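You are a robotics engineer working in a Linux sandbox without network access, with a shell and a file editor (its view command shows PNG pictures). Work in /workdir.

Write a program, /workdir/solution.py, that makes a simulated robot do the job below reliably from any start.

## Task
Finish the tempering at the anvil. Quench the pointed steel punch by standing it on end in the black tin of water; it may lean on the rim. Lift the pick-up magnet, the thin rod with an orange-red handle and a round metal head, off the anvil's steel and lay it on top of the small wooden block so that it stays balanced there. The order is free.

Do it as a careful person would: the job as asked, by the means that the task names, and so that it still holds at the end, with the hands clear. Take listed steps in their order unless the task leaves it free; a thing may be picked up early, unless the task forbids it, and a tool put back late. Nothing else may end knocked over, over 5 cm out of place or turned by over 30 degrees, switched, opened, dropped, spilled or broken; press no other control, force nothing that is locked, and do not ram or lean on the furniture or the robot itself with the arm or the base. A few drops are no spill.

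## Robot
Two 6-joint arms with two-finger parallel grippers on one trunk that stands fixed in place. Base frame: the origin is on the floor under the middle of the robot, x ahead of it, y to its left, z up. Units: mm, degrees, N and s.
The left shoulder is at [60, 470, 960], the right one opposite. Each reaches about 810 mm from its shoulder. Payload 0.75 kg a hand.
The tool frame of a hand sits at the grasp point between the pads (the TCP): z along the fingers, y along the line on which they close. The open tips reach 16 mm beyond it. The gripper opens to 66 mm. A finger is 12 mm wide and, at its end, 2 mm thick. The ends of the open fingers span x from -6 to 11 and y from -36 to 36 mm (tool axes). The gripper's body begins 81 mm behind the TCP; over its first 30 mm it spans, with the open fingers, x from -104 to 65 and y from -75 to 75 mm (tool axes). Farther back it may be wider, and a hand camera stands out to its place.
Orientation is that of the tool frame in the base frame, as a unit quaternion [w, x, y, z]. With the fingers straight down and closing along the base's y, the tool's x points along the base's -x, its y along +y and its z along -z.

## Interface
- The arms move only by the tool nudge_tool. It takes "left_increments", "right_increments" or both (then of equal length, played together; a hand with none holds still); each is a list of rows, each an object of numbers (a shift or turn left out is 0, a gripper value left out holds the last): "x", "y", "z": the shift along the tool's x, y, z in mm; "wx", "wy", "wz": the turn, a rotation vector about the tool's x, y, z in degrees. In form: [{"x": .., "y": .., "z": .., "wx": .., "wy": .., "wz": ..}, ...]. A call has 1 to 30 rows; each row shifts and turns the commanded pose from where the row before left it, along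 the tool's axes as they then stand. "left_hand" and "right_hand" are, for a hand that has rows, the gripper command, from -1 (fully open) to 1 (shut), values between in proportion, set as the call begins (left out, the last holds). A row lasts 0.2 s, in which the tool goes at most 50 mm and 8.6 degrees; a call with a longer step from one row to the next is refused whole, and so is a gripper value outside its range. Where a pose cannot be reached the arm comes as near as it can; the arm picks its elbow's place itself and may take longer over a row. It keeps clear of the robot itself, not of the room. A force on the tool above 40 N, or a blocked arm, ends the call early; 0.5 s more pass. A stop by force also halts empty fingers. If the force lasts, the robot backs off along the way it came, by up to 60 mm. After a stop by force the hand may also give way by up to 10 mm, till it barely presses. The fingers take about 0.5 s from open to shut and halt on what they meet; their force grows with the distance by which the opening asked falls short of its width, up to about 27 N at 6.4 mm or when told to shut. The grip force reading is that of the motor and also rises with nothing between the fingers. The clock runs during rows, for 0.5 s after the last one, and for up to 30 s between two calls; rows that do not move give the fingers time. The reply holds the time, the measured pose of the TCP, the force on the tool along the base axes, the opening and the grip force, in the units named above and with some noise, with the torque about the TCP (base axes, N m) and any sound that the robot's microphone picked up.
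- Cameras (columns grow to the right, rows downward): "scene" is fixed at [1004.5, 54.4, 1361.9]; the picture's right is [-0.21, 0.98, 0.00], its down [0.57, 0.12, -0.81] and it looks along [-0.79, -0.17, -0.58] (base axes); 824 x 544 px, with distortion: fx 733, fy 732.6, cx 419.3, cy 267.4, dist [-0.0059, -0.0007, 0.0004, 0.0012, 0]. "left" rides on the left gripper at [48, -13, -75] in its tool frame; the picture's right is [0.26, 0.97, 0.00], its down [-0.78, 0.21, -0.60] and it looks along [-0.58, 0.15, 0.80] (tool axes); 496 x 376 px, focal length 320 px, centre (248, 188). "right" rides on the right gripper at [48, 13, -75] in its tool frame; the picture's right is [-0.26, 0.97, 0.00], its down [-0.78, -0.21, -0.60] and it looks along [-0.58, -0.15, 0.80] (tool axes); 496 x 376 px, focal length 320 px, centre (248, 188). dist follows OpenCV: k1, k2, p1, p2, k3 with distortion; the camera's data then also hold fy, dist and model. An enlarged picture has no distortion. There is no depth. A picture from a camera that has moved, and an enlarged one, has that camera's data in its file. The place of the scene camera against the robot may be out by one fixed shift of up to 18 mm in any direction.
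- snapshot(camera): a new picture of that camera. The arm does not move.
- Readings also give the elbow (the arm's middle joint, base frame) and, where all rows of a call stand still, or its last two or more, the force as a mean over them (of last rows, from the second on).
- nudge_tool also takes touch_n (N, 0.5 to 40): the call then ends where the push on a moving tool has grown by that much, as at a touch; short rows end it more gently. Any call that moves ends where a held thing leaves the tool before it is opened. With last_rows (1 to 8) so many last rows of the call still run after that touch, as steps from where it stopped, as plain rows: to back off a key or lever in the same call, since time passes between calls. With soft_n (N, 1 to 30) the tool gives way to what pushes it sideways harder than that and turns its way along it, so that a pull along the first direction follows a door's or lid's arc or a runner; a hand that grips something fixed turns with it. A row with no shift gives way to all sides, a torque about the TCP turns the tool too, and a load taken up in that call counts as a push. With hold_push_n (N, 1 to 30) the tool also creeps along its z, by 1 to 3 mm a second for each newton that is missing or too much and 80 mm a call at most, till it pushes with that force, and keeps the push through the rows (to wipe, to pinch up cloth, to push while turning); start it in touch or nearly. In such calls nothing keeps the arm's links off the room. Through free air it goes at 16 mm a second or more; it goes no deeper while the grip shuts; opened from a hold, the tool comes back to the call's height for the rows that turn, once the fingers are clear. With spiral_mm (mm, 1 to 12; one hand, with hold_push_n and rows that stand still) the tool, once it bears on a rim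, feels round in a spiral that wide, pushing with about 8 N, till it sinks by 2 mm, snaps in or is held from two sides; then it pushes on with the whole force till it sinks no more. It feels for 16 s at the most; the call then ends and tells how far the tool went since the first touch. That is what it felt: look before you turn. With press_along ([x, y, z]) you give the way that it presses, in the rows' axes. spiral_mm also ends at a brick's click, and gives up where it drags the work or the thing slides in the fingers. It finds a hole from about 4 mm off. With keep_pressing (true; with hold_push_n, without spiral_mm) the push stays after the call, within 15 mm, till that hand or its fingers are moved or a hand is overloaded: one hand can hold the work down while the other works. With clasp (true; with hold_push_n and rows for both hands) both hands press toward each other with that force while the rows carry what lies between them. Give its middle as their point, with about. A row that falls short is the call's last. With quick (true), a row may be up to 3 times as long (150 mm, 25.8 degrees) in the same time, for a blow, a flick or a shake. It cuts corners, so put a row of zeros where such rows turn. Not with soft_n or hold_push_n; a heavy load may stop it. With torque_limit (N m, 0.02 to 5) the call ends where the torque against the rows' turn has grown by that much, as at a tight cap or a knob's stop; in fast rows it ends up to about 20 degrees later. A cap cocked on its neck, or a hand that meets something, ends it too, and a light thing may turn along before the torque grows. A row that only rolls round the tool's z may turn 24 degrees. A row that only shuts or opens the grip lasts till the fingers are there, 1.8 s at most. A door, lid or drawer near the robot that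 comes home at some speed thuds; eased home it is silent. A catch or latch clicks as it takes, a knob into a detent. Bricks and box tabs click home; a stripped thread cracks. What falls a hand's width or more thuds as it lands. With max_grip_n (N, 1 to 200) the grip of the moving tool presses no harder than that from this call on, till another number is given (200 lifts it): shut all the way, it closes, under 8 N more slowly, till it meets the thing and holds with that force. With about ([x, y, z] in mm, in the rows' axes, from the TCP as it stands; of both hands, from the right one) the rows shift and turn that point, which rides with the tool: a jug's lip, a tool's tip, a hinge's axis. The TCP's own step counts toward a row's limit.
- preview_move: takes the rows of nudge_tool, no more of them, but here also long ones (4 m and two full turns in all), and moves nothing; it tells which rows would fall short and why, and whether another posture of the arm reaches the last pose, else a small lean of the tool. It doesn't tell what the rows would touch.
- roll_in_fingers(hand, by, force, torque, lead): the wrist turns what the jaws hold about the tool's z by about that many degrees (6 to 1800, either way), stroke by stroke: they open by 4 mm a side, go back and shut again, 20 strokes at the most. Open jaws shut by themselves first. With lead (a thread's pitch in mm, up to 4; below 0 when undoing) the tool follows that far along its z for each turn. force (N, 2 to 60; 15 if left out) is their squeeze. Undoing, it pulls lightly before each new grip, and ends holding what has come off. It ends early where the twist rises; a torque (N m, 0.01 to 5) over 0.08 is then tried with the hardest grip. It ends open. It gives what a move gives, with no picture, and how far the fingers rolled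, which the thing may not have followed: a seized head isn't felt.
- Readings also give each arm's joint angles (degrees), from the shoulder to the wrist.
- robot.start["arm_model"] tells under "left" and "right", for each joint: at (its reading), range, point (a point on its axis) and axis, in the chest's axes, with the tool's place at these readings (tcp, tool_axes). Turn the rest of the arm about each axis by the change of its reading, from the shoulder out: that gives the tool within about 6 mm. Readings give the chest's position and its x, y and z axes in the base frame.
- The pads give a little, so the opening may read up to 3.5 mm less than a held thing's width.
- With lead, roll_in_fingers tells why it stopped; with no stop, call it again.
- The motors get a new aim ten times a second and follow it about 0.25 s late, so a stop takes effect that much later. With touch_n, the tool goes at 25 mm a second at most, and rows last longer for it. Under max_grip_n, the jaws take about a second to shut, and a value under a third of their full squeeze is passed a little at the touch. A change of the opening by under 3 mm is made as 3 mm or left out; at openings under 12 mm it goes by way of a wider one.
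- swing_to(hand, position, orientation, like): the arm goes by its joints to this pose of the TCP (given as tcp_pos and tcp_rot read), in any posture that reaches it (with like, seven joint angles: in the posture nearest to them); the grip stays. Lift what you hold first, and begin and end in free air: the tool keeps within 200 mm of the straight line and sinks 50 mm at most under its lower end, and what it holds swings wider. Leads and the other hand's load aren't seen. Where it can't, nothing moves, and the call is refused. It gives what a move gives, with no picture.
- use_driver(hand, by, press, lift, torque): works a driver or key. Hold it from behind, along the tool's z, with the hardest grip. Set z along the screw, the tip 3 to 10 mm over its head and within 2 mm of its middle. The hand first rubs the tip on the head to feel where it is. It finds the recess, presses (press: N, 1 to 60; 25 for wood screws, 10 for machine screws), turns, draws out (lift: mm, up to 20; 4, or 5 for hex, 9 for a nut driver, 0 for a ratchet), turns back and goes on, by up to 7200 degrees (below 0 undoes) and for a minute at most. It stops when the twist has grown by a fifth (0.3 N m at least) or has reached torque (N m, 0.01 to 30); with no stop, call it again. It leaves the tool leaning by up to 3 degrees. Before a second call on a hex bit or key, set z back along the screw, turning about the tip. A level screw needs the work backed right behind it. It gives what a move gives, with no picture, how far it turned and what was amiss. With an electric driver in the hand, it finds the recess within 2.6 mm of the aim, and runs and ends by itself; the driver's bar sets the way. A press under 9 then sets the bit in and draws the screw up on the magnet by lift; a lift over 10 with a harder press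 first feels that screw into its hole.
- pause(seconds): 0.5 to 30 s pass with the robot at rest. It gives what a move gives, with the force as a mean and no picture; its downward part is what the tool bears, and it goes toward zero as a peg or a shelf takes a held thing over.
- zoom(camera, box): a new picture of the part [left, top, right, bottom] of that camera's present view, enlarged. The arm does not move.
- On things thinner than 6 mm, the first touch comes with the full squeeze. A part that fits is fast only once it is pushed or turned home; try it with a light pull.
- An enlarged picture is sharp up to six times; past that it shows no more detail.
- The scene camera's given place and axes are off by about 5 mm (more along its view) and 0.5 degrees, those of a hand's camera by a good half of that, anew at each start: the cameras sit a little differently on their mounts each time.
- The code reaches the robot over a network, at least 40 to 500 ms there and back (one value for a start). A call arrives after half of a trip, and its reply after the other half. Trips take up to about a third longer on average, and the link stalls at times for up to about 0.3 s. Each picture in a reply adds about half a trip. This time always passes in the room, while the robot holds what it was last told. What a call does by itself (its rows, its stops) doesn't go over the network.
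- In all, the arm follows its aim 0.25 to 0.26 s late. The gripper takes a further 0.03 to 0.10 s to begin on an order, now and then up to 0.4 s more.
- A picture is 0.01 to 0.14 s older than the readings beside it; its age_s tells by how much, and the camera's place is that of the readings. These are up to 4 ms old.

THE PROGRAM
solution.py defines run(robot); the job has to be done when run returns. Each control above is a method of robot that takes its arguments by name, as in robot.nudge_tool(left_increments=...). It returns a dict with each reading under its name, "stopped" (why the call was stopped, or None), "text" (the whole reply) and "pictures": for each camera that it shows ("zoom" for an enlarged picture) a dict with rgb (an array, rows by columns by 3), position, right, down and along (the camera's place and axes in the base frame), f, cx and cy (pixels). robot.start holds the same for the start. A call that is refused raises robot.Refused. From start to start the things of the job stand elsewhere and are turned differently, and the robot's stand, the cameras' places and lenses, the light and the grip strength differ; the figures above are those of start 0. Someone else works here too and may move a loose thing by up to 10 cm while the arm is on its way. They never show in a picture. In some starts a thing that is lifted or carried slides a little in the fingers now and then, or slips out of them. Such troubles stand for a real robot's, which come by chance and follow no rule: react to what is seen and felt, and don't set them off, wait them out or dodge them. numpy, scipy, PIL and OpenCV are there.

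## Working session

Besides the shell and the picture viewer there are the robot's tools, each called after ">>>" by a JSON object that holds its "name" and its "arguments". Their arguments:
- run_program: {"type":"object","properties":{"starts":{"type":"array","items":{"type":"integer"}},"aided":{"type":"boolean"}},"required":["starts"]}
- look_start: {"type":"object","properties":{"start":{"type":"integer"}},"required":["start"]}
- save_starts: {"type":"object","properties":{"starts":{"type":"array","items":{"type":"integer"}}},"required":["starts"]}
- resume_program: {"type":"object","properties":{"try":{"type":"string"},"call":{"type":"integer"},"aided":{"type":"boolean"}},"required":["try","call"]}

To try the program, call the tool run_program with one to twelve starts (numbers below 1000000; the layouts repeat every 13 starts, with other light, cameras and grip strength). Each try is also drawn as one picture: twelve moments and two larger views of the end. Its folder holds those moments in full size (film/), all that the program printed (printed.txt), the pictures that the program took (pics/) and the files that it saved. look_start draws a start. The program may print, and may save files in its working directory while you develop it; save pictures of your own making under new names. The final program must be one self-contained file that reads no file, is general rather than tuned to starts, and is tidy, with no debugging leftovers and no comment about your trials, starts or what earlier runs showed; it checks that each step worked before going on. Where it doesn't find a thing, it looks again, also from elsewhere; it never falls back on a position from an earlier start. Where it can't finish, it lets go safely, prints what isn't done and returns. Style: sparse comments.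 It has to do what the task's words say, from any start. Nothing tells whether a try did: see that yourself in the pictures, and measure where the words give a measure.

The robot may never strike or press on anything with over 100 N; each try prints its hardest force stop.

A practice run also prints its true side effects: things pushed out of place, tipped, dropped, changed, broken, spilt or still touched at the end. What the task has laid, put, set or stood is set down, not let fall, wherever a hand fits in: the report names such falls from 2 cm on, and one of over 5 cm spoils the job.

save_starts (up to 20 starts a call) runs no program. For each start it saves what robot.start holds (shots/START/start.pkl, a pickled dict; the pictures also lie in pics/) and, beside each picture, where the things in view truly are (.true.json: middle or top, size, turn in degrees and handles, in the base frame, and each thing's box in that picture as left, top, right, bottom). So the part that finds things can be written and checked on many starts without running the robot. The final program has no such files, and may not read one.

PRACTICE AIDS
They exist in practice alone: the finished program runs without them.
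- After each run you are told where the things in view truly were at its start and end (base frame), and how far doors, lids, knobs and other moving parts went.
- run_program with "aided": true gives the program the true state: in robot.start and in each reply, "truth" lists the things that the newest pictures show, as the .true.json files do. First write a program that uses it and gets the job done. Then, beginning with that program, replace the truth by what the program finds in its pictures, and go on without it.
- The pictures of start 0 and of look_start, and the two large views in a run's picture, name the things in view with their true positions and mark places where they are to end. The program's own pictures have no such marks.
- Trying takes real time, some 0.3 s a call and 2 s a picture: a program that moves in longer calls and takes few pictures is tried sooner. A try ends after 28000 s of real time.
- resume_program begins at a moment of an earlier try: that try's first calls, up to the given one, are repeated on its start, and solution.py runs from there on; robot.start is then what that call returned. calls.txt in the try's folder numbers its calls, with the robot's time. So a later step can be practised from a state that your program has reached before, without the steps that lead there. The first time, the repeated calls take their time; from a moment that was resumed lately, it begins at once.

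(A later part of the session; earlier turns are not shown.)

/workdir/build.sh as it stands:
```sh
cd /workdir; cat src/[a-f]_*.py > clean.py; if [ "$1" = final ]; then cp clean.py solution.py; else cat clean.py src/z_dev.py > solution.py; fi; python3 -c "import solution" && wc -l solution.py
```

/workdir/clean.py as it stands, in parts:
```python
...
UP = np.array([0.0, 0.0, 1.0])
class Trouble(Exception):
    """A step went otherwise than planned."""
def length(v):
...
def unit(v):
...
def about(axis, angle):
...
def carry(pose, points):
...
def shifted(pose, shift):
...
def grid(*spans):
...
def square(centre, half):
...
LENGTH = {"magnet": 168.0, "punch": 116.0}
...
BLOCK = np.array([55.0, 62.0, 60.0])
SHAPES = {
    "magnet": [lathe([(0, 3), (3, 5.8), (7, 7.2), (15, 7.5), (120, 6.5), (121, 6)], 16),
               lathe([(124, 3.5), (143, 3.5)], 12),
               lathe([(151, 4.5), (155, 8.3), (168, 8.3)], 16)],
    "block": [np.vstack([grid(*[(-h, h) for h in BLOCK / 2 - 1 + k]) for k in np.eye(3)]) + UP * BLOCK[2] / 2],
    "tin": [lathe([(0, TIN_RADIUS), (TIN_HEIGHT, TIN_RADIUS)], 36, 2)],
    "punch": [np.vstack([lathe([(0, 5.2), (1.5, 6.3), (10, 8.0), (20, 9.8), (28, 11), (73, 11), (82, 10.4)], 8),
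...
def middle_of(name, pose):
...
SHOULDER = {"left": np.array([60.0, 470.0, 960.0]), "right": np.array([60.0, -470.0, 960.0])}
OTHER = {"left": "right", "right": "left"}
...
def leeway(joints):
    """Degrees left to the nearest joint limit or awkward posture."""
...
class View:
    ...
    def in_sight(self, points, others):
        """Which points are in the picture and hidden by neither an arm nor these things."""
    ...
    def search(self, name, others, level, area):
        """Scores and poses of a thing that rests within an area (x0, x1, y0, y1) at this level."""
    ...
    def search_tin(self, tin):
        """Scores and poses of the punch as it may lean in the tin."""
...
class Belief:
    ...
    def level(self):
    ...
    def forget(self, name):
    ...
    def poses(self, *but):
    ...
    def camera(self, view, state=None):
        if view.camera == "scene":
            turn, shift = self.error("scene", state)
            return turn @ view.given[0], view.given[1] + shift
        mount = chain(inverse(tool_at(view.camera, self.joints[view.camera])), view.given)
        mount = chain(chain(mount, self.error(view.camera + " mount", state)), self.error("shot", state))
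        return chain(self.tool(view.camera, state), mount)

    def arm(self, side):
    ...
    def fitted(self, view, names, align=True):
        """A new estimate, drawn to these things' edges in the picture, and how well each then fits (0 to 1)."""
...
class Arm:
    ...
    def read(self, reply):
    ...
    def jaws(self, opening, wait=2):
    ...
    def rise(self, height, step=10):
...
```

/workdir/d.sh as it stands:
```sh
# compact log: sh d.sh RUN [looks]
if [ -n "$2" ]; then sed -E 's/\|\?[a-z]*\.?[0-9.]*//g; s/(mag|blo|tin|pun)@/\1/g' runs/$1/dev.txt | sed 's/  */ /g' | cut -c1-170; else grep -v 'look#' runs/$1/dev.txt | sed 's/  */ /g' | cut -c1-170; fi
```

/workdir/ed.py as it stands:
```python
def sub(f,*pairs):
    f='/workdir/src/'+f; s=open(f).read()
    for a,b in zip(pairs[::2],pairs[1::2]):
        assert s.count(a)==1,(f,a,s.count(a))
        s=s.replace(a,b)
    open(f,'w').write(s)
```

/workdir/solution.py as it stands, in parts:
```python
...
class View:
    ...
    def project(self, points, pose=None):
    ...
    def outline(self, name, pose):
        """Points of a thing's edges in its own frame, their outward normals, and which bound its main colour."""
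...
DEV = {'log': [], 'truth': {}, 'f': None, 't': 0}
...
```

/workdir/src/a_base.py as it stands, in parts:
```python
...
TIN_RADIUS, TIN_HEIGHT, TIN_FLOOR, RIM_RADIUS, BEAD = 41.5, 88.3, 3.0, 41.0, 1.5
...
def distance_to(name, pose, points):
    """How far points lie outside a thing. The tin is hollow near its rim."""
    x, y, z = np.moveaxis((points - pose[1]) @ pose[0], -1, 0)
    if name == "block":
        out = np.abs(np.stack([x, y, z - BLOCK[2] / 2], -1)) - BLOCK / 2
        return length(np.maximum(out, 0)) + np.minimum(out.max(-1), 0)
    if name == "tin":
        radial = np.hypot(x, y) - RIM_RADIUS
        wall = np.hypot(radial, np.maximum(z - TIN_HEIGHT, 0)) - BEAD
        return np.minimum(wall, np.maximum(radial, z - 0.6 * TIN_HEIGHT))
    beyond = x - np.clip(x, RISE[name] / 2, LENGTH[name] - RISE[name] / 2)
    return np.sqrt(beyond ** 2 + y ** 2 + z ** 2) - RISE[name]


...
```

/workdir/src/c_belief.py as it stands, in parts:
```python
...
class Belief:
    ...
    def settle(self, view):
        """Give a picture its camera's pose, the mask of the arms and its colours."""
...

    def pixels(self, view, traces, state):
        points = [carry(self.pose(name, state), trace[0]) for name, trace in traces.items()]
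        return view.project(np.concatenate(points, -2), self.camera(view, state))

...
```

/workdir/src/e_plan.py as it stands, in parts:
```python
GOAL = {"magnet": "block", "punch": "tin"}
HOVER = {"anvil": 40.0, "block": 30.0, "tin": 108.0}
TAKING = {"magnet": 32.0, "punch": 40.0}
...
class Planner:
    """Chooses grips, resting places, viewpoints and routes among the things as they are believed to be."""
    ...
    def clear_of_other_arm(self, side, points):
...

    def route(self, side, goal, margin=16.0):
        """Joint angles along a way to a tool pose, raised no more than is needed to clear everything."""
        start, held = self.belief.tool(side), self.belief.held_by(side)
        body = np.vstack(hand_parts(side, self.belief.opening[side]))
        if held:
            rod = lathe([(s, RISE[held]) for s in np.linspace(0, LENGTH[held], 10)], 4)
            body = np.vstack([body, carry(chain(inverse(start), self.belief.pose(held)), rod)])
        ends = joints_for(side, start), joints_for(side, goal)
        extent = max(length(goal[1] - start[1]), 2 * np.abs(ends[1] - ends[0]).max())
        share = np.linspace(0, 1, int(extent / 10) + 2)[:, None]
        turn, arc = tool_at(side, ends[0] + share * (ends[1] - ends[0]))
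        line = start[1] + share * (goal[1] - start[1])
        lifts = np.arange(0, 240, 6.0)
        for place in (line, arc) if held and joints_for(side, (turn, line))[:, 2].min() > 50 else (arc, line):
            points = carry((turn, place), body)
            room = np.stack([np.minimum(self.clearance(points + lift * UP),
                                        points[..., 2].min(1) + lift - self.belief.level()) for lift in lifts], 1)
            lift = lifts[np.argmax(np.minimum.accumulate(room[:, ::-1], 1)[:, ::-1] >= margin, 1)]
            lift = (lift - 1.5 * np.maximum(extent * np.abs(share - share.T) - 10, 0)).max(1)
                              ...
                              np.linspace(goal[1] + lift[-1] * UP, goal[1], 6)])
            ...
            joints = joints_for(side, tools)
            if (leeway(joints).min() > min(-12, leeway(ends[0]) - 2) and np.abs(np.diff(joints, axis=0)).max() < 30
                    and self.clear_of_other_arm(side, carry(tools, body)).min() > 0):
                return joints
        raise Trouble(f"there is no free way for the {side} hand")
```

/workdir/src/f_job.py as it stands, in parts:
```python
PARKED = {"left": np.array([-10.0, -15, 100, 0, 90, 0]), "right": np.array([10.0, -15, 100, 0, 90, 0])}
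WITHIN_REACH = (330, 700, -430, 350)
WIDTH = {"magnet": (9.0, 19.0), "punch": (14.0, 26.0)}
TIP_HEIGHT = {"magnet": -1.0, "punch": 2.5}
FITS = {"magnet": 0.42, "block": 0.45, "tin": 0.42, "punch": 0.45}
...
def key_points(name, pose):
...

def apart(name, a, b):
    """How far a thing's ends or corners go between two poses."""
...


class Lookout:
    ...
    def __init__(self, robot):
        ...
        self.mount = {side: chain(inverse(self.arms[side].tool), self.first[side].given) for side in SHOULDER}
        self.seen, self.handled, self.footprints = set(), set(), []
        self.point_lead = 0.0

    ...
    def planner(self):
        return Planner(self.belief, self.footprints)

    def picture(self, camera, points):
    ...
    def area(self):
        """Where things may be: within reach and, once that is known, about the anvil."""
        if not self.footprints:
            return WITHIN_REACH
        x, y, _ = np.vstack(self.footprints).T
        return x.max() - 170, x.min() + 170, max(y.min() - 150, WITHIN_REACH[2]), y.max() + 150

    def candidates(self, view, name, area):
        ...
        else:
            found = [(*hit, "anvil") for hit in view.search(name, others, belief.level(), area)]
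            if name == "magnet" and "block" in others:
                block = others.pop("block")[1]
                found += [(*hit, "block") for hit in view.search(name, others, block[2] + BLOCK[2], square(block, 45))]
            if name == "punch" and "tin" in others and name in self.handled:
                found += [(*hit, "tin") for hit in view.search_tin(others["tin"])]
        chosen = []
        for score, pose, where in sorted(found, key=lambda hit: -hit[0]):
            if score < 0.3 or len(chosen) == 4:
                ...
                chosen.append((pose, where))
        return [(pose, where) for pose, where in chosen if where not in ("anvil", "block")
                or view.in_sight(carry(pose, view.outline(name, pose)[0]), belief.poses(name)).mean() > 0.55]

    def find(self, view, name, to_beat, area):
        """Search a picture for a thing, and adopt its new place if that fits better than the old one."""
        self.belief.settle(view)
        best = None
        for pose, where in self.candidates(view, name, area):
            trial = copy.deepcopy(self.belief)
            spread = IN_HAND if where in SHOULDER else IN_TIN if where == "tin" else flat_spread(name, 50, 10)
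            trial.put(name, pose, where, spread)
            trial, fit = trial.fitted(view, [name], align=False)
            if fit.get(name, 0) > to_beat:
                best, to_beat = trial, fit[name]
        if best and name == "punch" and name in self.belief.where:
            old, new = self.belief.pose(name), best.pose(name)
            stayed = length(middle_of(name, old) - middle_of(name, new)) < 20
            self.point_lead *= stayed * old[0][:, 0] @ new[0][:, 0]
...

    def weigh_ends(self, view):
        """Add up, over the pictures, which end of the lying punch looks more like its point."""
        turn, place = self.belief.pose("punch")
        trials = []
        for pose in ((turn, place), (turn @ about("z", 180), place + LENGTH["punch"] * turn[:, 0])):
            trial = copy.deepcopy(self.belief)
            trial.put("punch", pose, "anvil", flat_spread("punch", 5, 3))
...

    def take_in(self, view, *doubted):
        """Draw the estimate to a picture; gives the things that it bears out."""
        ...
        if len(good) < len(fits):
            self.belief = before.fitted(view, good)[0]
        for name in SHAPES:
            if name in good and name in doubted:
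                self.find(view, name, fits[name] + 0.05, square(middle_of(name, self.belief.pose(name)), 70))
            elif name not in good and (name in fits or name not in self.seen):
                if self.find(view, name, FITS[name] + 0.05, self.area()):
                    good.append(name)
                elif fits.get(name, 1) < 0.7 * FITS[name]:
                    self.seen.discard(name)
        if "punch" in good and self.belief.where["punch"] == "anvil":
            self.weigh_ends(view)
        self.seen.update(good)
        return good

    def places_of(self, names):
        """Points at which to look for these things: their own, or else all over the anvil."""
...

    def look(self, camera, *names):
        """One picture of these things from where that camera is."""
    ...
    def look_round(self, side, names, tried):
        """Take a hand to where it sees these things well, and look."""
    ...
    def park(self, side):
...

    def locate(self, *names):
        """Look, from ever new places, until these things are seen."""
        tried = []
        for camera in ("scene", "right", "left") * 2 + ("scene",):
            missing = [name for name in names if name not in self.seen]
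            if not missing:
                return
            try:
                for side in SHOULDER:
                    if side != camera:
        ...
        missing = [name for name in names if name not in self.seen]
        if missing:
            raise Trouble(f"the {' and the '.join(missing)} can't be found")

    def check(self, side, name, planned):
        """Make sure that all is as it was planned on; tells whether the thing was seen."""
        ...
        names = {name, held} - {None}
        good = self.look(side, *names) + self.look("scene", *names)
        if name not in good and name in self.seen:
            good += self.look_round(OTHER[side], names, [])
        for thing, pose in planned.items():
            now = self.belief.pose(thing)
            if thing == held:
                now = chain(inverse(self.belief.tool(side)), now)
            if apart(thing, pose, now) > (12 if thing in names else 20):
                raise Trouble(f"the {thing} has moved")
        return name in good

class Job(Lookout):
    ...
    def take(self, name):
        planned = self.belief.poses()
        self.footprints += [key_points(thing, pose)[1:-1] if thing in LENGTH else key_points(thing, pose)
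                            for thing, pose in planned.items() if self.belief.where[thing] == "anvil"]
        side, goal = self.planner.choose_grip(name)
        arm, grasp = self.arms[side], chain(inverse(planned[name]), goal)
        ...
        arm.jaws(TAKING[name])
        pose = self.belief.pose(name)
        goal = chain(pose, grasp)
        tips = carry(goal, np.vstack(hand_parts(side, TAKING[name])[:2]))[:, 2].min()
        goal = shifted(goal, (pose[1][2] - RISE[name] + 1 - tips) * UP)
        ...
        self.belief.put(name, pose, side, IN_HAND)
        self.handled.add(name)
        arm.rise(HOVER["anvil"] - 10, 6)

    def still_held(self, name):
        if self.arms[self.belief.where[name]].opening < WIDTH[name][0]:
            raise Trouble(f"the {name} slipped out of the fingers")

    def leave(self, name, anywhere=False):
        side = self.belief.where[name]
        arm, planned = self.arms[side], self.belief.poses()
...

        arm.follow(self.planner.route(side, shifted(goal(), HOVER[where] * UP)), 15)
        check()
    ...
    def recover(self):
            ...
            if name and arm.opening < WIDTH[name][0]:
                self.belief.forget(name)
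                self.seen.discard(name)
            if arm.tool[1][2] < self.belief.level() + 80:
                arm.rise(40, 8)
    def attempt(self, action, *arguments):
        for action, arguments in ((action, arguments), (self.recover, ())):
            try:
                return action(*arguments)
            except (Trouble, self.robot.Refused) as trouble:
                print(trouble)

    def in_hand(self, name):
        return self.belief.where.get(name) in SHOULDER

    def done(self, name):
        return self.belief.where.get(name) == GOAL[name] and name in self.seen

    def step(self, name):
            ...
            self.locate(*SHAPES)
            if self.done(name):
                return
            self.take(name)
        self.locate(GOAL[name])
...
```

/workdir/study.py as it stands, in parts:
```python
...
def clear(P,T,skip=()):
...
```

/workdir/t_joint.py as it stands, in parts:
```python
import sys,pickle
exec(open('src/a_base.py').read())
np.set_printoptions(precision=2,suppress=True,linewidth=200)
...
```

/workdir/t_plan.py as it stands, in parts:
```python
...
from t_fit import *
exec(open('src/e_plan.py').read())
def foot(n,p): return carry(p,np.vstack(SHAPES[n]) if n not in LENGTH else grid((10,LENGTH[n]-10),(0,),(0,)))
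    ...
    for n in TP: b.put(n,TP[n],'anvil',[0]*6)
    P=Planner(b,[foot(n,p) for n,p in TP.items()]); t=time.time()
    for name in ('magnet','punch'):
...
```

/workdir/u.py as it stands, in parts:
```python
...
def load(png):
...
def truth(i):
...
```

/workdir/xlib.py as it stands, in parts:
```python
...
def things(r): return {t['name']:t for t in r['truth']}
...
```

```bash
cd /workdir && python3 - <<'E'
from ed import sub
s=open('src/a_base.py').read()
blk='''    "block": [np.vstack([grid(*[(-h, h) for h in BLOCK / 2 - 1 + k]) for k in np.eye(3)]) + UP * BLOCK[2] / 2],\n'''
s=s.replace(blk,'').replace('SHAPES = {\n','SHAPES = {\n'+blk); open('src/a_base.py','w').write(s)
sub('f_job.py',
'''        self.seen, self.handled, self.footprints = set(), set(), []
''','''        self.seen, self.handled, self.denied = set(), set(), []
        self.footprints = collections.defaultdict(list)
''',
'''        return Planner(self.belief, self.footprints)
''','''        return Planner(self.belief, sum(self.footprints.values(), []))
''',
'''        """Where things may be: within reach and, once that is known, about the anvil."""
        if not self.footprints:
            return WITHIN_REACH
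        x, y, _ = np.vstack(self.footprints).T
        return x.max() - 170, x.min() + 170, max(y.min() - 150, WITHIN_REACH[2]), y.max() + 150
''','''        """Where things may be: within reach, and on the narrow anvil that bears the block and the tin."""
        x = [self.belief.pose(name)[1][0] for name in GOAL.values() if name in self.seen]
        return (np.mean(x) - ANVIL_SPAN, np.mean(x) + ANVIL_SPAN, *WITHIN_REACH[2:]) if x else WITHIN_REACH
''',
'''WITHIN_REACH = (330, 700, -430, 350)
''','''WITHIN_REACH = (330, 700, -430, 350)
ANVIL_SPAN = 105
''',
'''        chosen = []
        for score''','''        if view.camera == "scene":
            found = [hit for hit in found if all(apart(name, hit[1], p) > 25 for n, p in self.denied if n == name)]
        chosen = []
        for score''',
'''    def places_of(self''','''    def deny(self, name):
        """Drop a rod that has proved not to lie where it seemed to; only a hand's camera may find it there again."""
        turn, place = self.belief.pose(name)
        self.denied += [(name, (turn, place)), (name, reversed_rod(name, (turn, place)))]
        self.footprints[name].clear()
        self.lose(name)

    def lose(self, name):
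        self.belief.forget(name)
        self.seen.discard(name)

    def places_of(self''',
'''        turn, place = self.belief.pose("punch")
        trials = []
        for pose in ((turn, place), (turn @ about("z", 180), place + LENGTH["punch"] * turn[:, 0])):
''','''        trials = []
        for pose in (self.belief.pose("punch"), reversed_rod("punch", self.belief.pose("punch"))):
''',
'''def apart(name''','''def reversed_rod(name, pose):
    return pose[0] @ about("z", 180), pose[1] + LENGTH[name] * pose[0][:, 0]


def apart(name''',
'''        turn, place = self.belief.pose(name)
        self.denied += [(name, (turn, place)), (name, reversed_rod(name, (turn, place)))]
''','''        pose = self.belief.pose(name)
        self.denied += [(name, pose), (name, reversed_rod(name, pose))]
''',
'''        if best and name == "punch" and name in self.belief.where:
            old, new = self.belief.pose(name), best.pose(name)
''','''        if best and name == "punch":
            new = best.pose(name)
            old = self.belief.poses().get(name, shifted(new, 100 * UP))
''',
'''        if missing:
            raise Trouble(f"the {' and the '.join(missing)} can't be found")
''','''        if missing:
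            self.denied.clear()
            raise Trouble(f"the {' and the '.join(missing)} can't be found")
''',
'''        good = self.look(side, *names) + self.look("scene", *names)
        if name not in good and name in self.seen:
            good += self.look_round(OTHER[side], names, [])
''','''        good = self.look(side, *names)
        if not held and name not in self.seen:
            self.deny(name)
            raise Trouble(f"the {name} isn't under the hand")
        good += self.look("scene", *names)
        if name not in good and name in self.seen:
            good += self.look_round(OTHER[side], names, [])
            self.park(OTHER[side])
''',
'''        self.footprints += [key_points(thing, pose)[1:-1] if thing in LENGTH else key_points(thing, pose)
                            for thing, pose in planned.items() if self.belief.where[thing] == "anvil"]
''','''        for thing, pose in planned.items():
            if self.belief.where[thing] == "anvil":
                self.footprints[thing].append(key_points(thing, pose)[np.s_[1:-1] if thing in LENGTH else np.s_[:]])
''',
'''            self.seen.discard(name)
            arm.jaws(TAKING[name])
            raise Trouble(f"the fingers missed''','''            self.deny(name)
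            arm.jaws(TAKING[name])
            raise Trouble(f"the fingers missed''',
'''        self.handled.add(name)
        arm.rise(HOVER["anvil"] - 10, 6)
''','''        self.handled.add(name)
        # A rod held by one end may swing down between the pads.
        for height in (30, 20, 20):
            arm.rise(height, 6)
            self.still_held(name)
            self.look(side, name)
            if key_points(name, self.belief.pose(name))[:, 2].min() > self.belief.level() + 16:
                break
''',
'''HOVER[where] * UP)), 15)''','''HOVER[where] * UP), 22), 15)''',
'''                self.belief.forget(name)
                self.seen.discard(name)
            if arm''','''                self.lose(name)
            if arm''',
'''        for action, arguments in ((action, arguments), (self.recover, ())):
            try:
                return action(*arguments)
            except (Trouble, self.robot.Refused) as trouble:
                print(trouble)
''','''        try:
            action(*arguments)
        except (Trouble, self.robot.Refused) as trouble:
            print(trouble)
            if action != self.recover:
                self.attempt(self.recover)
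''')
sub('e_plan.py',
'''            if (leeway(joints).min() > min(-12, leeway(ends[0]) - 2) and np.abs(np.diff(joints, axis=0)).max() < 30
                    and self.clear_of_other_arm(side, carry(tools, body)).min() > 0):
''','''            gap = self.clear_of_other_arm(side, carry(tools, body))
            if (leeway(joints).min() > min(-12, leeway(ends[0]) - 2) and np.abs(np.diff(joints, axis=0)).max() < 30
                    and gap.min() > min(0, gap[0] - 25)):
''',
'''def route(self, side, goal, margin=16.0):''','''def route(self, side, goal, margin):''')
E
grep -n "def sub" -A12 ed.py; sh build.sh; cat > t_first.py <<'E'
import sys,pickle,time
exec(open('clean.py').read())
from u import truth
class R: Refused=KeyError
def tm(T,name):
    if name == 'magnet': return np.array(T['magnet handle']['centre']) + 37.5 * unit(np.array(T['magnet handle']['axis']))
    return np.array(T[{'tin':'old tin','block':'timber block','punch':'stout centre punch'}[name]]['centre'])
for i in map(int,sys.argv[1:]):
    r=R(); r.start=pickle.load(open(f'shots/{i}/start.pkl','rb')); j=Job(r); T=truth(i)
    for side in SHOULDER: j.belief=j.belief.fitted(j.first[side],[side])[0]
    j.take_in(j.first['scene']); out=''
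    for n in SHAPES:
        if n not in j.belief.where: out+=f' {n}:none'; continue
        d=length((middle_of(n,j.belief.pose(n))-tm(T,n))[:2])
        if d>32: out+=f' {n}:BAD{d:.0f}'
    if out: print(i,i%13,out,flush=True)
E
(python3 t_first.py $(seq 0 26) > v/a.txt & python3 t_first.py $(seq 27 52) > v/b.txt; wait; cat v/a.txt v/b.txt)
```

```text
1:def sub(f,*pairs):
2-    f='/workdir/src/'+f; s=open(f).read()
3-    for a,b in zip(pairs[::2],pairs[1::2]):
4-        assert s.count(a)==1,(f,a,s.count(a))
5-        s=s.replace(a,b)
6-    open(f,'w').write(s)
1390 solution.py
6 6  magnet:BAD76
8 8  punch:BAD261
12 12  magnet:BAD98
14 1  punch:none
25 12  magnet:BAD75
28 2  punch:BAD344
38 12  magnet:BAD70
41 2  punch:none
44 5  magnet:BAD71Traceback (most recent call last):
  File "/workdir/t_first.py", line 14, in <module>
    d=length((middle_of(n,j.belief.pose(n))-tm(T,n))[:2])
                                            ~~^^^^^
  File "/workdir/t_first.py", line 6, in tm
    if name == 'magnet': return np.array(T['magnet handle']['centre']) + 37.5 * unit(np.array(T['magnet handle']['axis']))
                                         ~^^^^^^^^^^^^^^^^^
KeyError: 'magnet handle'
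```

```bash
cd /workdir && python3 - <<'E'
from ed import sub
sub('f_job.py',
'''            self.belief = before.fitted(view, good)[0]
''','''            self.belief = before.fitted(view, good)[0]
        self.seen.update(good)
''',
'''                    good.append(name)
                elif''','''                    good.append(name)
                    self.seen.add(name)
                elif''',
'''            self.weigh_ends(view)
        self.seen.update(good)
''','''            self.weigh_ends(view)
''')
E
sh build.sh; sed -i "s/        d=length/        if n=='magnet' and 'magnet handle' not in T: out+=' (mag hidden)'; continue\n        d=length/" t_first.py; (python3 t_first.py $(seq 0 26) > v/a.txt & python3 t_first.py $(seq 27 52) > v/b.txt; wait; cat v/a.txt v/b.txt); sh d.sh 013_start12 looks | head -8
```

```text
1391 solution.py
6 6  magnet:BAD75
12 12  magnet:BAD97
14 1  punch:none
25 12  magnet:BAD75
38 12  magnet:BAD71
44 5  magnet:BAD78
48 9  (mag hidden)
51 12  magnet:BAD76
 0 look#1 scene => maga[10,-17,0] bloa[10,-15,0] tina[7,-14,0] puna[8,-14,0] lead 0.04
 10 look#2 scene blo.72 => maga[9,-18,0] bloa[10,-15,0] tina[6,-14,0] puna[8,-15,0] lead 0.04
 10 look#3 scene blo.70 => maga[8,-18,0] bloa[9,-16,0] tina[6,-15,0] puna[7,-16,0] lead 0.04
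 10 look#4 scene blo.74 => maga[7,-19,0] bloa[8,-17,0] tina[5,-15,0] puna[6,-16,0] lead 0.04
 10 grip magnet right s=83 a=24 r=-10 flip=False lee 6
 18 look#5 right mag.37 tin.59 pun.61|tin.59 pun.64 => maga[3,-11,0] bloa[4,-9,0] tina[1,-8,0] puna[2,-8,0] lead 0.08
 18 look#6 scene => maga[3,-11,0] bloa[4,-9,0] tina[1,-8,0] puna[2,-8,0] lead 0.08
 22 look#7 left mag.67 blo.71 tin.62 pun.68 => maga[-3,-3,0] bloa[-2,0,0] tina[-4,0,0] puna[-4,0,0] lead 0.09
```

```bash
cd /workdir && python3 - <<'E'
import re
from ed import sub
sub('f_job.py',
'''        self.seen, self.handled, self.denied = set(), set(), []
''','''        self.seen_by = {name: set() for name in SHAPES}
        self.handled, self.denied = set(), []
''',
'''for name in GOAL.values() if name in self.seen]''','''for name in GOAL.values() if self.seen_by[name]]''',
'''            if name == "magnet" and "block" in others:
                block = others.pop("block")[1]
                found += [(*hit, "block") for hit in view.search(name, others, block[2] + BLOCK[2], square(block, 45))]
            if name == "punch" and "tin" in others and name in self.handled:
                found += [(*hit, "tin") for hit in view.search_tin(others["tin"])]
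''','''            if name == "magnet" and name in self.handled:
                block = others.pop("block")[1]
                found += [(*hit, "block") for hit in view.search(name, others, block[2] + BLOCK[2], square(block, 45))]
            if name == "punch" and name in self.handled:
                found += [(*hit, "tin") for hit in view.search_tin(others["tin"])]
''',
'''        if best and name == "punch":
            new = best.pose(name)
            old = self.belief.poses().get(name, shifted(new, 100 * UP))
            stayed = length(middle_of(name, old) - middle_of(name, new)) < 20
            self.point_lead *= stayed * old[0][:, 0] @ new[0][:, 0]
        self.belief = best or self.belief
        return bool(best)
''','''        if not best:
            return False
        old, new = self.belief.poses().get(name), best.pose(name)
        stayed = bool(old) and length(middle_of(name, old) - middle_of(name, new)) < 20
        if name == "punch":
            self.point_lead *= stayed and old[0][:, 0] @ new[0][:, 0]
        self.seen_by[name] = {view.camera} | (self.seen_by[name] if stayed else set())
        self.belief = best
        return True
''',
'''        self.seen.update(good)
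''','''        for name in good:
            self.seen_by[name].add(view.camera)
''',
'''(name in fits or name not in self.seen):''','''(name in fits or not self.seen_by[name]):''',
'''                    self.seen.add(name)
''','',
'''                    self.seen.discard(name)
        if "punch" in good''','''                    self.seen_by[name].clear()
        if "punch" in good''',
'''    def locate(self, *names):
        """Look, from ever new places, until these things are seen."""
        tried = []
        for camera in ("scene", "right", "left") * 2 + ("scene",):
            missing = [name for name in names if name not in self.seen]
            if not missing:
                return
            try:
''','''    def locate(self, *names, cameras=1):
        """Look, from ever new places, until so many cameras have seen each of these things."""
        def unsure():
            return [name for name in names if len(self.seen_by[name]) < cameras]

        tried = []
        for camera in ("scene", "right", "left") * 2 + ("scene",):
            missing = [name for name in unsure() if camera not in self.seen_by[name]]
            if not missing:
                continue
            try:
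''',
'''        missing = [name for name in names if name not in self.seen]
        if missing:
            self.denied.clear()
            raise Trouble(f"the {' and the '.join(missing)} can't be found")
''','''        if unsure():
            self.denied.clear()
            raise Trouble(f"the {' and the '.join(unsure())} can't be made out")
''',
'''        if not held and name not in self.seen:''','''        if not held and not self.seen_by[name]:''',
'''        if name not in good and name in self.seen:''','''        if name not in good and self.seen_by[name]:''',
'''        return self.belief.where.get(name) == GOAL[name] and name in self.seen
''','''        return self.belief.where.get(name) == GOAL[name] and len(self.seen_by[name]) > 1
''',
'''            if self.done(name):
                return
''','''            if self.belief.where[name] == GOAL[name]:
                return self.locate(name, cameras=2)
''')
s=open('src/f_job.py').read()
s=re.sub(r'self\.seen\.discard\((\w+)\)',r'self.seen_by[\1].clear()',s); open('src/f_job.py','w').write(s)
E
grep -n "self.seen\b" src/*.py; sh build.sh; python3 t_first.py 6 12 25 44 51
```

```text
1396 solution.py
6 6  magnet:BAD75
12 12  magnet:BAD97
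25 12  magnet:BAD75
44 5  magnet:BAD78
51 12  magnet:BAD76
```

```bash
cd /workdir && cat > t_first2.py <<'E'
import sys,pickle,time
exec(open('solution.py').read())
class R: Refused=KeyError
out=[]
for i in map(int,sys.argv[1:]):
    r=R(); r.start=pickle.load(open(f'shots/{i}/start.pkl','rb')); j=Job(r); DEV['f']=sys.stdout
    for side in SHOULDER: j.belief=j.belief.fitted(j.first[side],[side])[0]
    v=j.first['scene']; j.take_in(v)
    img=np.ascontiguousarray(r.start['pictures']['scene']['rgb'][...,::-1]); s=3; img=cv2.resize(img,None,fx=s,fy=s,interpolation=cv2.INTER_CUBIC); U=[]
    for n,ps in j.belief.poses().items():
        for u in v.project(carry(ps,v.outline(n,ps)[0])): cv2.circle(img,tuple(((u+.5)*s).astype(int).tolist()),1,(0,255,0),-1); U.append(u*s)
    c=((np.min(U,0)+np.max(U,0))/2).astype(int); img=np.pad(img,((400,400),(400,400),(0,0))); out.append(img[c[1]+400-260:c[1]+400+260,c[0]+400-320:c[0]+400+320])
cv2.imwrite('v/ov.png',np.hstack(out))
E
python3 t_first2.py 12 44 | cut -c1-250
```

```text
    0 look#0 scene |?ablo.66|?ablo.26|?ablo.41|?amag.61|?amag.45|?amag.63|?amag.52|?atin.61|?atin.23|?atin.17|?atin.24|?apun.50|?apun.72|?apun.78|?apun.48|?apun.78|?apun.74 => blo@a mag@a tin@a pun@a lead 0.04
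    0 look#0 scene |?ablo.72|?ablo.29|?ablo.23|?ablo.31|?amag.66|?amag.69|?amag.38|?amag.42|?atin.56|?atin.21|?atin.20|?atin.22|?apun.68|?apun.51|?apun.53|?apun.68|?apun.68|?apun.68 => blo@a mag@a tin@a pun@a lead 0.00
```

View /workdir/v/ov.png

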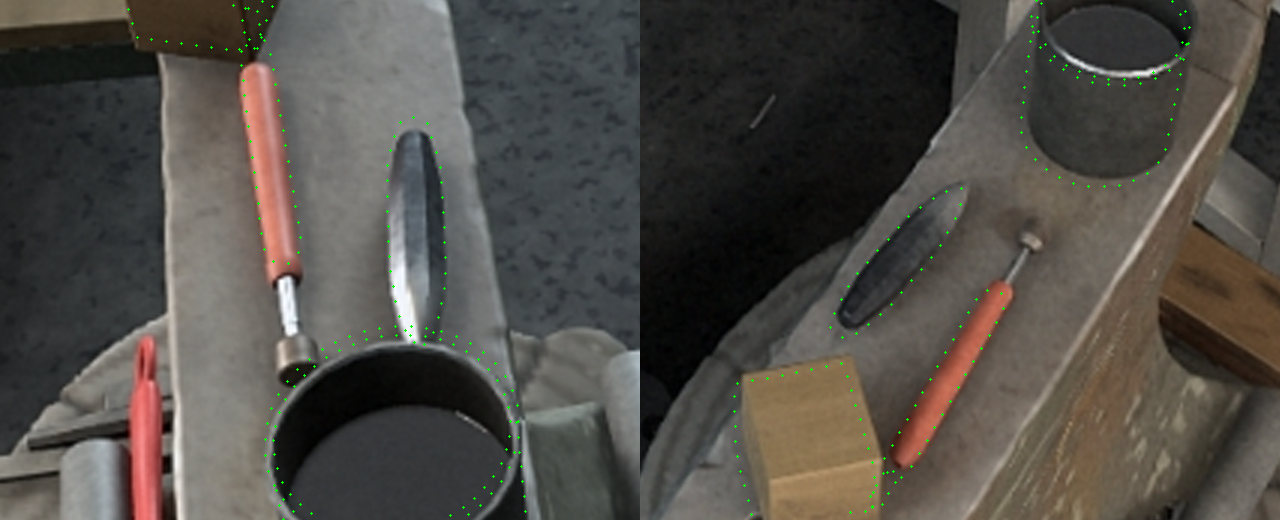

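```bash
cd /workdir && python3 - <<'E'
from ed import sub
sub('c_belief.py',
'''    def pixels(self, view''','''    def share_shown(self, view, name, pose):
        return view.in_sight(carry(pose, view.outline(name, pose)[0]), self.poses(name)).mean()

    def pixels(self, view''')
sub('f_job.py',
'''        return [(pose, where) for pose, where in chosen if where not in ("anvil", "block")
                or view.in_sight(carry(pose, view.outline(name, pose)[0]), belief.poses(name)).mean() > 0.55]

    def find(self, view, name, to_beat, area):
        """Search a picture for a thing, and adopt its new place if that fits better than the old one."""
        self.belief.settle(view)
        best = None
''','''        return [(pose, where) for pose, where in chosen
                if where not in ("anvil", "block") or belief.share_shown(view, name, pose) > 0.55]

    def find(self, view, name, area, old_fit=None):
        """Search a picture for a thing, and adopt its new place if that is more convincing than the old one."""
        def weight(belief, fit):
            return fit + 0.3 * belief.share_shown(view, name, belief.pose(name))

        self.belief.settle(view)
        best, to_beat = None, weight(self.belief, old_fit) + 0.05 if old_fit else 0
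''',
'''            if fit.get(name, 0) > to_beat:
                best, to_beat = trial, fit[name]
''','''            if fit.get(name, 0) > FITS[name] + 0.05 and weight(trial, fit[name]) > to_beat:
                best, to_beat = trial, weight(trial, fit[name])
''',
'''self.find(view, name, fits[name] + 0.05, square(middle_of(name, self.belief.pose(name)), 70))''','''self.find(view, name, square(middle_of(name, self.belief.pose(name)), 70), fits[name])''',
'''self.find(view, name, FITS[name] + 0.05, self.area())''','''self.find(view, name, self.area())''')
E
sh build.sh; (python3 t_first.py $(seq 0 26) > v/a.txt & python3 t_first.py $(seq 27 52) > v/b.txt; wait; cat v/a.txt v/b.txt)
```

```text
1402 solution.py
14 1  punch:none
25 12  magnet:BAD75
48 9  (mag hidden)
51 12  magnet:BAD76
```

```bash
cd /workdir && python3 t_first2.py 25 51 | cut -c1-250
```

```text
    0 look#0 scene |?ablo.86|?ablo.36|?ablo.28|?ablo.30|?amag.76|?amag.82|?amag.43|?amag.66|?atin.57|?atin.16|?atin.17|?atin.15|?apun.70|?apun.65|?apun.49|?apun.46|?apun.70|?apun.65 => blo@a mag@a tin@a pun@a lead 0.05
    0 look#0 scene |?ablo.79|?ablo.32|?ablo.28|?ablo.34|?amag.70|?amag.91|?amag.43|?amag.59|?atin.54|?atin.21|?atin.20|?atin.20|?apun.62|?apun.59|?apun.39|?apun.45|?apun.63|?apun.60 => blo@a mag@a tin@a pun@a lead 0.03
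```

View /workdir/v/ov.png

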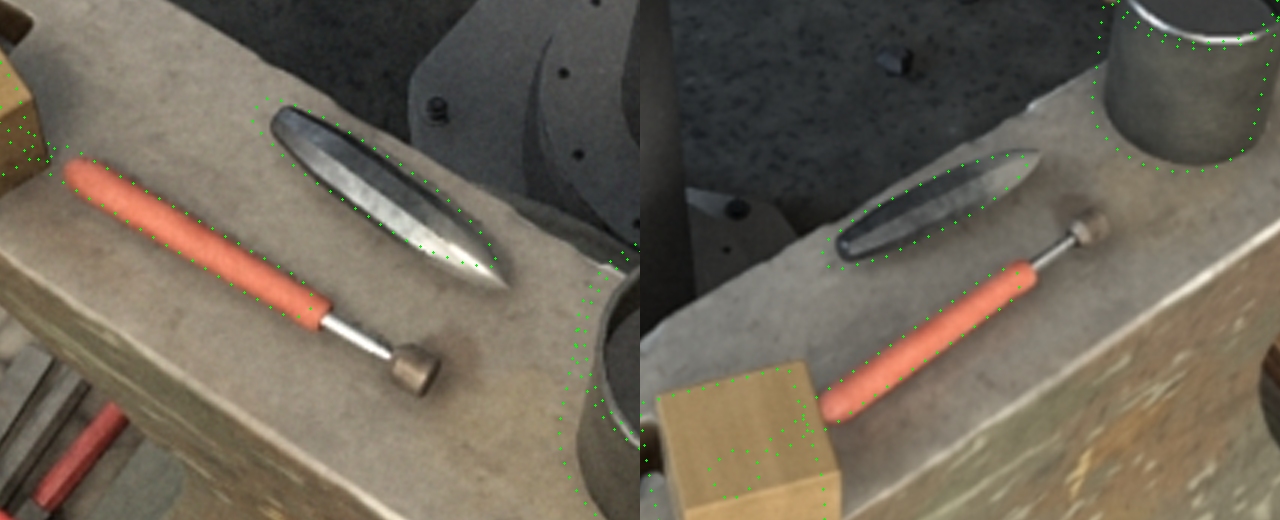

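```bash
cd /workdir && python3 - <<'E'
from ed import sub
sub('f_job.py',
'''            found = [(*hit, "anvil") for hit in view.search(name, others, belief.level(), area)]
''','''            solid = [thing for thing in GOAL.values() if name in LENGTH and self.seen_by[thing]]
            found = [(score, pose, "anvil") for score, pose in view.search(name, others, belief.level(), area)
                     if all(distance_to(thing, others[thing], key_points(name, pose)).min() > -9 for thing in solid)]
''')
sub('a_base.py','''np.maximum(radial, z - 0.6 * TIN_HEIGHT))''','''np.maximum(radial, z - 0.6 * TIN_HEIGHT))''')
E
sh build.sh; python3 t_first.py 25 51 12 44 38 6 8 21; sed -i 's/Planner(b,\[foot/Planner(b,[foot/; s/(105 if where==.tin. else 25)))/(105 if where=="tin" else 25)),22)/' t_plan.py
```

```text
1404 solution.py
25 12  magnet:BAD75
51 12  magnet:BAD76
```

>>> {"name": "run_program", "arguments": {"starts": [8,20,100,101,102,103,104,105,106,107], "aided": true}}

```text
start 8: the program ran to its end; ended at 289 s after 165 calls; force stops 0; side effects: none; picture: runs/014_start8/film.png
truly, at the start (base frame, mm): stout centre punch middle [445.0, 30.0, 731.0], turned 90.0 degrees; old tin middle [452.0, 165.0, 764.0], turned 67.0 degrees; pick-up magnet middle [498.0, 39.0, 728.0], turned 6.0 degrees; timber block middle [462.0, -82.0, 750.0], turned -73.0 degrees; magnet handle middle [505.0, -17.0, 728.0], slid to 85.0 (shut 0.0, open 85.0)
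truly, at the end (base frame, mm): stout centre punch middle [469.0, 150.0, 780.0], turned 151.0 degrees; old tin middle [454.0, 161.0, 764.0], turned 67.0 degrees; pick-up magnet middle [445.0, -68.0, 788.0], turned 50.0 degrees; timber block middle [462.0, -82.0, 750.0], turned -73.0 degrees; gas forge cord middle [615.0, -481.0, 820.0]
truly, parts that move: magnet handle slides from 0 (shut) to 85 (open) mm: 85 at the start, 85 to 85 on the way, 85 at the end; magnet inner tube slides from 0 (shut) to 74 (open) mm: 74 at the start, 74 to 74 on the way, 74 at the end
the punch didn't come to rest on the anvil
The magnet is in its place.
The punch is in its place.

start 20: the program ran to its end; ended at 244 s after 140 calls; force stops 0; side effects: none; picture: runs/014_start20/film.png
truly, at the start (base frame, mm): stout centre punch middle [495.0, 69.0, 731.0], turned 101.0 degrees; old tin middle [500.0, 205.0, 764.0], turned 169.0 degrees; pick-up magnet middle [548.0, 39.0, 728.0], turned 6.0 degrees; timber block middle [513.0, -110.0, 750.0], turned 146.0 degrees; magnet handle middle [555.0, -17.0, 728.0], slid to 85.0 (shut 0.0, open 85.0); gas forge plug middle [562.0, -455.0, 930.0], turned 90.0 degrees
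truly, at the end (base frame, mm): stout centre punch middle [502.0, 201.0, 769.0], turned 116.0 degrees; old tin middle [504.0, 200.0, 764.0], turned 169.0 degrees; timber block middle [510.0, -111.0, 750.0], turned 147.0 degrees; gas forge plug middle [562.0, -455.0, 930.0], turned 90.0 degrees
truly, parts that move: magnet handle slides from 0 (shut) to 85 (open) mm: 85 at the start, 85 to 85 on the way, 85 at the end; magnet inner tube slides from 0 (shut) to 74 (open) mm: 74 at the start, 74 to 74 on the way, 74 at the end
the punch has moved
the magnet has moved
the punch has moved
The magnet is in its place.
The punch is in its place.

start 100: the program ran to its end; ended at 214 s after 128 calls; force stops 0; side effects: none; picture: runs/014_start100/film.png
truly, at the start (base frame, mm): stout centre punch middle [499.0, -49.0, 731.0], turned -94.0 degrees; old tin middle [534.0, 133.0, 764.0], turned -129.0 degrees; pick-up magnet middle [548.0, -11.0, 728.0], turned 6.0 degrees; timber block middle [528.0, -246.0, 750.0], turned 173.0 degrees; magnet handle middle [555.0, -67.0, 728.0], slid to 85.0 (shut 0.0, open 85.0); magnet inner tube middle [552.0, -39.0, 728.0], slid to 74.0 (shut 0.0, open 74.0)
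truly, at the end (base frame, mm): stout centre punch middle [531.0, 113.0, 779.0], turned 76.0 degrees; old tin middle [534.0, 132.0, 764.0], turned -128.0 degrees; pick-up magnet middle [543.0, -226.0, 788.0], turned -39.0 degrees; timber block middle [528.0, -246.0, 750.0], turned 173.0 degrees; gas forge plug middle [562.0, -505.0, 930.0], turned 90.0 degrees; magnet handle middle [506.0, -271.0, 788.0], slid to 85.0 (shut 0.0, open 85.0); magnet inner tube middle [525.0, -249.0, 788.0], slid to 74.0 (shut 0.0, open 74.0); gas forge cord middle [665.0, -531.0, 820.0]
truly, parts that move: magnet handle slides from 0 (shut) to 85 (open) mm: 85 at the start, 85 to 85 on the way, 85 at the end; magnet inner tube slides from 0 (shut) to 74 (open) mm: 74 at the start, 74 to 74 on the way, 74 at the end
the block has moved
The magnet is in its place.
The punch is in its place.

start 101: the program ran to its end; ended at 285 s after 146 calls; force stops 0; side effects: none; picture: runs/014_start101/film.png
truly, at the start (base frame, mm): stout centre punch middle [445.0, 30.0, 731.0], turned 90.0 degrees; old tin middle [482.0, 184.0, 764.0], turned 134.0 degrees; pick-up magnet middle [498.0, 40.0, 728.0], turned 6.0 degrees; timber block middle [534.0, -172.0, 750.0], turned -13.0 degrees; magnet handle middle [505.0, -17.0, 728.0], slid to 85.0 (shut 0.0, open 85.0); gas forge plug middle [512.0, -455.0, 930.0], turned 90.0 degrees
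truly, at the end (base frame, mm): stout centre punch middle [467.0, 169.0, 780.0], turned 40.0 degrees; old tin middle [481.0, 184.0, 764.0], turned 134.0 degrees; pick-up magnet middle [535.0, -183.0, 788.0], turned -13.0 degrees; timber block middle [534.0, -172.0, 750.0], turned -13.0 degrees; gas forge plug middle [512.0, -455.0, 930.0], turned 90.0 degrees; gas forge cord middle [615.0, -480.0, 820.0]; magnet handle middle [525.0, -239.0, 787.0], slid to 85.0 (shut 0.0, open 85.0); magnet inner tube middle [530.0, -211.0, 787.0], slid to 74.0 (shut 0.0, open 74.0)
truly, parts that move: magnet handle slides from 0 (shut) to 85 (open) mm: 85 at the start, 85 to 85 on the way, 85 at the end; magnet inner tube slides from 0 (shut) to 74 (open) mm: 74 at the start, 74 to 74 on the way, 74 at the end
the punch has moved
the punch has moved
The magnet is in its place.
The punch is in its place.

start 102: the program ran to its end; ended at 269 s after 138 calls; force stops 0; side effects: none; picture: runs/014_start102/film.png
truly, at the start (base frame, mm): stout centre punch middle [445.0, -70.0, 731.0], turned 90.0 degrees; old tin middle [495.0, 59.0, 764.0], turned -98.0 degrees; pick-up magnet middle [498.0, -60.0, 728.0], turned 6.0 degrees; timber block middle [492.0, -300.0, 750.0], turned 50.0 degrees; magnet handle middle [505.0, -117.0, 728.0], slid to 85.0 (shut 0.0, open 85.0)
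truly, at the end (base frame, mm): stout centre punch middle [505.0, 77.0, 780.0], turned -113.0 degrees; old tin middle [495.0, 60.0, 764.0], turned -98.0 degrees; pick-up magnet middle [508.0, -279.0, 788.0], turned -31.0 degrees; timber block middle [493.0, -300.0, 750.0], turned 50.0 degrees; magnet handle middle [479.0, -328.0, 788.0], slid to 85.0 (shut 0.0, open 85.0)
truly, parts that move: magnet handle slides from 0 (shut) to 85 (open) mm: 85 at the start, 85 to 85 on the way, 85 at the end; magnet inner tube slides from 0 (shut) to 74 (open) mm: 74 at the start, 74 to 74 on the way, 74 at the end
the magnet has moved
The magnet is in its place.
The punch is in its place.

start 103: the program ran to its end; ended at 227 s after 127 calls; force stops 0; side effects: none; picture: runs/014_start103/film.png
truly, at the start (base frame, mm): stout centre punch middle [445.0, 30.0, 731.0], turned 90.0 degrees; old tin middle [450.0, 176.0, 764.0], turned 35.0 degrees; pick-up magnet middle [498.0, 39.0, 728.0], turned 6.0 degrees; timber block middle [533.0, -125.0, 750.0], turned 164.0 degrees; magnet handle middle [505.0, -17.0, 728.0], slid to 85.0 (shut 0.0, open 85.0)
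truly, at the end (base frame, mm): stout centre punch middle [451.0, 179.0, 769.0], turned 37.0 degrees; old tin middle [451.0, 176.0, 764.0], turned 35.0 degrees; pick-up magnet middle [547.0, -106.0, 788.0], turned -31.0 degrees; timber block middle [533.0, -125.0, 750.0], turned 164.0 degrees; gas forge cord middle [615.0, -481.0, 820.0]; magnet handle middle [518.0, -155.0, 788.0], slid to 85.0 (shut 0.0, open 85.0)
truly, parts that move: magnet handle slides from 0 (shut) to 85 (open) mm: 85 at the start, 85 to 85 on the way, 85 at the end; magnet inner tube slides from 0 (shut) to 74 (open) mm: 74 at the start, 74 to 74 on the way, 74 at the end
the magnet has moved
The magnet is in its place.
The punch is in its place.

start 104: the program ran to its end; ended at 256 s after 128 calls; force stops 0; side effects: none; picture: runs/014_start104/film.png
truly, at the start (base frame, mm): stout centre punch middle [445.0, -20.0, 731.0], turned 90.0 degrees; old tin middle [478.0, 128.0, 764.0], turned -156.0 degrees; pick-up magnet middle [498.0, -10.0, 728.0], turned 6.0 degrees; timber block middle [514.0, -268.0, 750.0], turned 133.0 degrees; magnet handle middle [505.0, -67.0, 728.0], slid to 85.0 (shut 0.0, open 85.0)
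truly, at the end (base frame, mm): stout centre punch middle [478.0, 124.0, 769.0], turned 22.0 degrees; old tin middle [476.0, 125.0, 764.0], turned -156.0 degrees; pick-up magnet middle [514.0, -244.0, 788.0], turned 10.0 degrees; timber block middle [514.0, -268.0, 750.0], turned 133.0 degrees; magnet handle middle [524.0, -301.0, 788.0], slid to 85.0 (shut 0.0, open 85.0); gas forge cord middle [615.0, -530.0, 820.0]
truly, parts that move: magnet handle slides from 0 (shut) to 85 (open) mm: 85 at the start, 85 to 85 on the way, 85 at the end; magnet inner tube slides from 0 (shut) to 74 (open) mm: 74 at the start, 74 to 74 on the way, 74 at the end
the punch has moved
The magnet is in its place.
The punch is in its place.

start 105: the program ran to its end; ended at 94 s after 60 calls; force stops 0; side effects: centre punch is still touched; picture: runs/014_start105/film.png
truly, at the start (base frame, mm): stout centre punch middle [445.0, -20.0, 731.0], turned 90.0 degrees; old tin middle [441.0, 118.0, 764.0], turned -84.0 degrees; pick-up magnet middle [498.0, -11.0, 728.0], turned 6.0 degrees; timber block middle [505.0, -264.0, 750.0], turned 171.0 degrees; magnet handle middle [505.0, -67.0, 728.0], slid to 85.0 (shut 0.0, open 85.0)
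truly, at the end (base frame, mm): stout centre punch middle [445.0, -23.0, 807.0], turned 91.0 degrees; old tin middle [441.0, 118.0, 764.0], turned -84.0 degrees; pick-up magnet middle [502.0, -241.0, 788.0], turned 9.0 degrees; timber block middle [505.0, -264.0, 750.0], turned 171.0 degrees; magnet inner tube middle [506.0, -269.0, 788.0], slid to 74.0 (shut 0.0, open 74.0); magnet handle middle [511.0, -297.0, 788.0], slid to 85.0 (shut 0.0, open 85.0); small file middle [591.0, -136.0, 436.0], turned 2.0 degrees; tapered drift middle [564.0, -160.0, 437.0], turned 8.0 degrees
truly, parts that move: magnet handle slides from 0 (shut) to 85 (open) mm: 85 at the start, 85 to 85 on the way, 85 at the end; magnet inner tube slides from 0 (shut) to 74 (open) mm: 74 at the start, 74 to 74 on the way, 74 at the end
there is no place within reach for the punch
there is no place within reach for the punch
there is no place within reach for the punch
there is no place within reach for the punch
there is no place within reach for the punch
there is no place within reach for the punch
there is no place within reach for the punch
there is no place within reach for the punch
there is no place within reach for the punch
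there is no place within reach for the punch
there is no place within reach for the punch
there is no place within reach for the punch
there is no place within reach for the punch
there is no place within reach for the punch
there is no place within reach for the punch
there is no place within reach for the punch
there is no place within reach for the punch
The magnet is in its place.
The punch is NOT in its place.

start 106: the program ran to its end; ended at 232 s after 122 calls; force stops 0; side effects: none; picture: runs/014_start106/film.png
truly, at the start (base frame, mm): stout centre punch middle [432.0, -26.0, 731.0], turned -81.0 degrees; old tin middle [461.0, 133.0, 764.0], turned -47.0 degrees; pick-up magnet middle [498.0, -11.0, 728.0], turned 6.0 degrees; timber block middle [494.0, -261.0, 750.0], turned -31.0 degrees; magnet handle middle [505.0, -67.0, 728.0], slid to 85.0 (shut 0.0, open 85.0); gas forge plug middle [512.0, -505.0, 930.0], turned 90.0 degrees
truly, at the end (base frame, mm): stout centre punch middle [460.0, 129.0, 769.0], turned 43.0 degrees; old tin middle [457.0, 130.0, 764.0], turned -45.0 degrees; pick-up magnet middle [496.0, -239.0, 788.0], turned 0.0 degrees; timber block middle [494.0, -261.0, 750.0], turned -31.0 degrees; gas forge plug middle [512.0, -505.0, 930.0], turned 90.0 degrees; magnet handle middle [496.0, -296.0, 788.0], slid to 85.0 (shut 0.0, open 85.0); gas forge cord middle [615.0, -531.0, 820.0]
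truly, parts that move: magnet handle slides from 0 (shut) to 85 (open) mm: 85 at the start, 85 to 85 on the way, 85 at the end; magnet inner tube slides from 0 (shut) to 74 (open) mm: 74 at the start, 74 to 74 on the way, 74 at the end
The magnet is in its place.
The punch is in its place.

start 107: the program ran to its end; ended at 226 s after 128 calls; force stops 0; side effects: none; picture: runs/014_start107/film.png
truly, at the start (base frame, mm): stout centre punch middle [495.0, -70.0, 731.0], turned 90.0 degrees; old tin middle [539.0, 94.0, 764.0], turned -160.0 degrees; pick-up magnet middle [548.0, -61.0, 728.0], turned 6.0 degrees; timber block middle [506.0, -184.0, 750.0], turned 63.0 degrees
truly, at the end (base frame, mm): stout centre punch middle [550.0, 82.0, 778.0], turned 133.0 degrees; old tin middle [540.0, 93.0, 764.0], turned -160.0 degrees; pick-up magnet middle [485.0, -186.0, 788.0], turned 90.0 degrees; timber block middle [506.0, -184.0, 750.0], turned 63.0 degrees; magnet inner tube middle [514.0, -186.0, 788.0], slid to 74.0 (shut 0.0, open 74.0); magnet handle middle [542.0, -185.0, 788.0], slid to 85.0 (shut 0.0, open 85.0)
truly, parts that move: magnet inner tube slides from 0 (shut) to 74 (open) mm: 74 at the start, 74 to 74 on the way, 74 at the end; magnet handle slides from 0 (shut) to 85 (open) mm: 85 at the start, 85 to 85 on the way, 85 at the end
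the magnet has moved
The magnet is in its place.
The punch is in its place.
```

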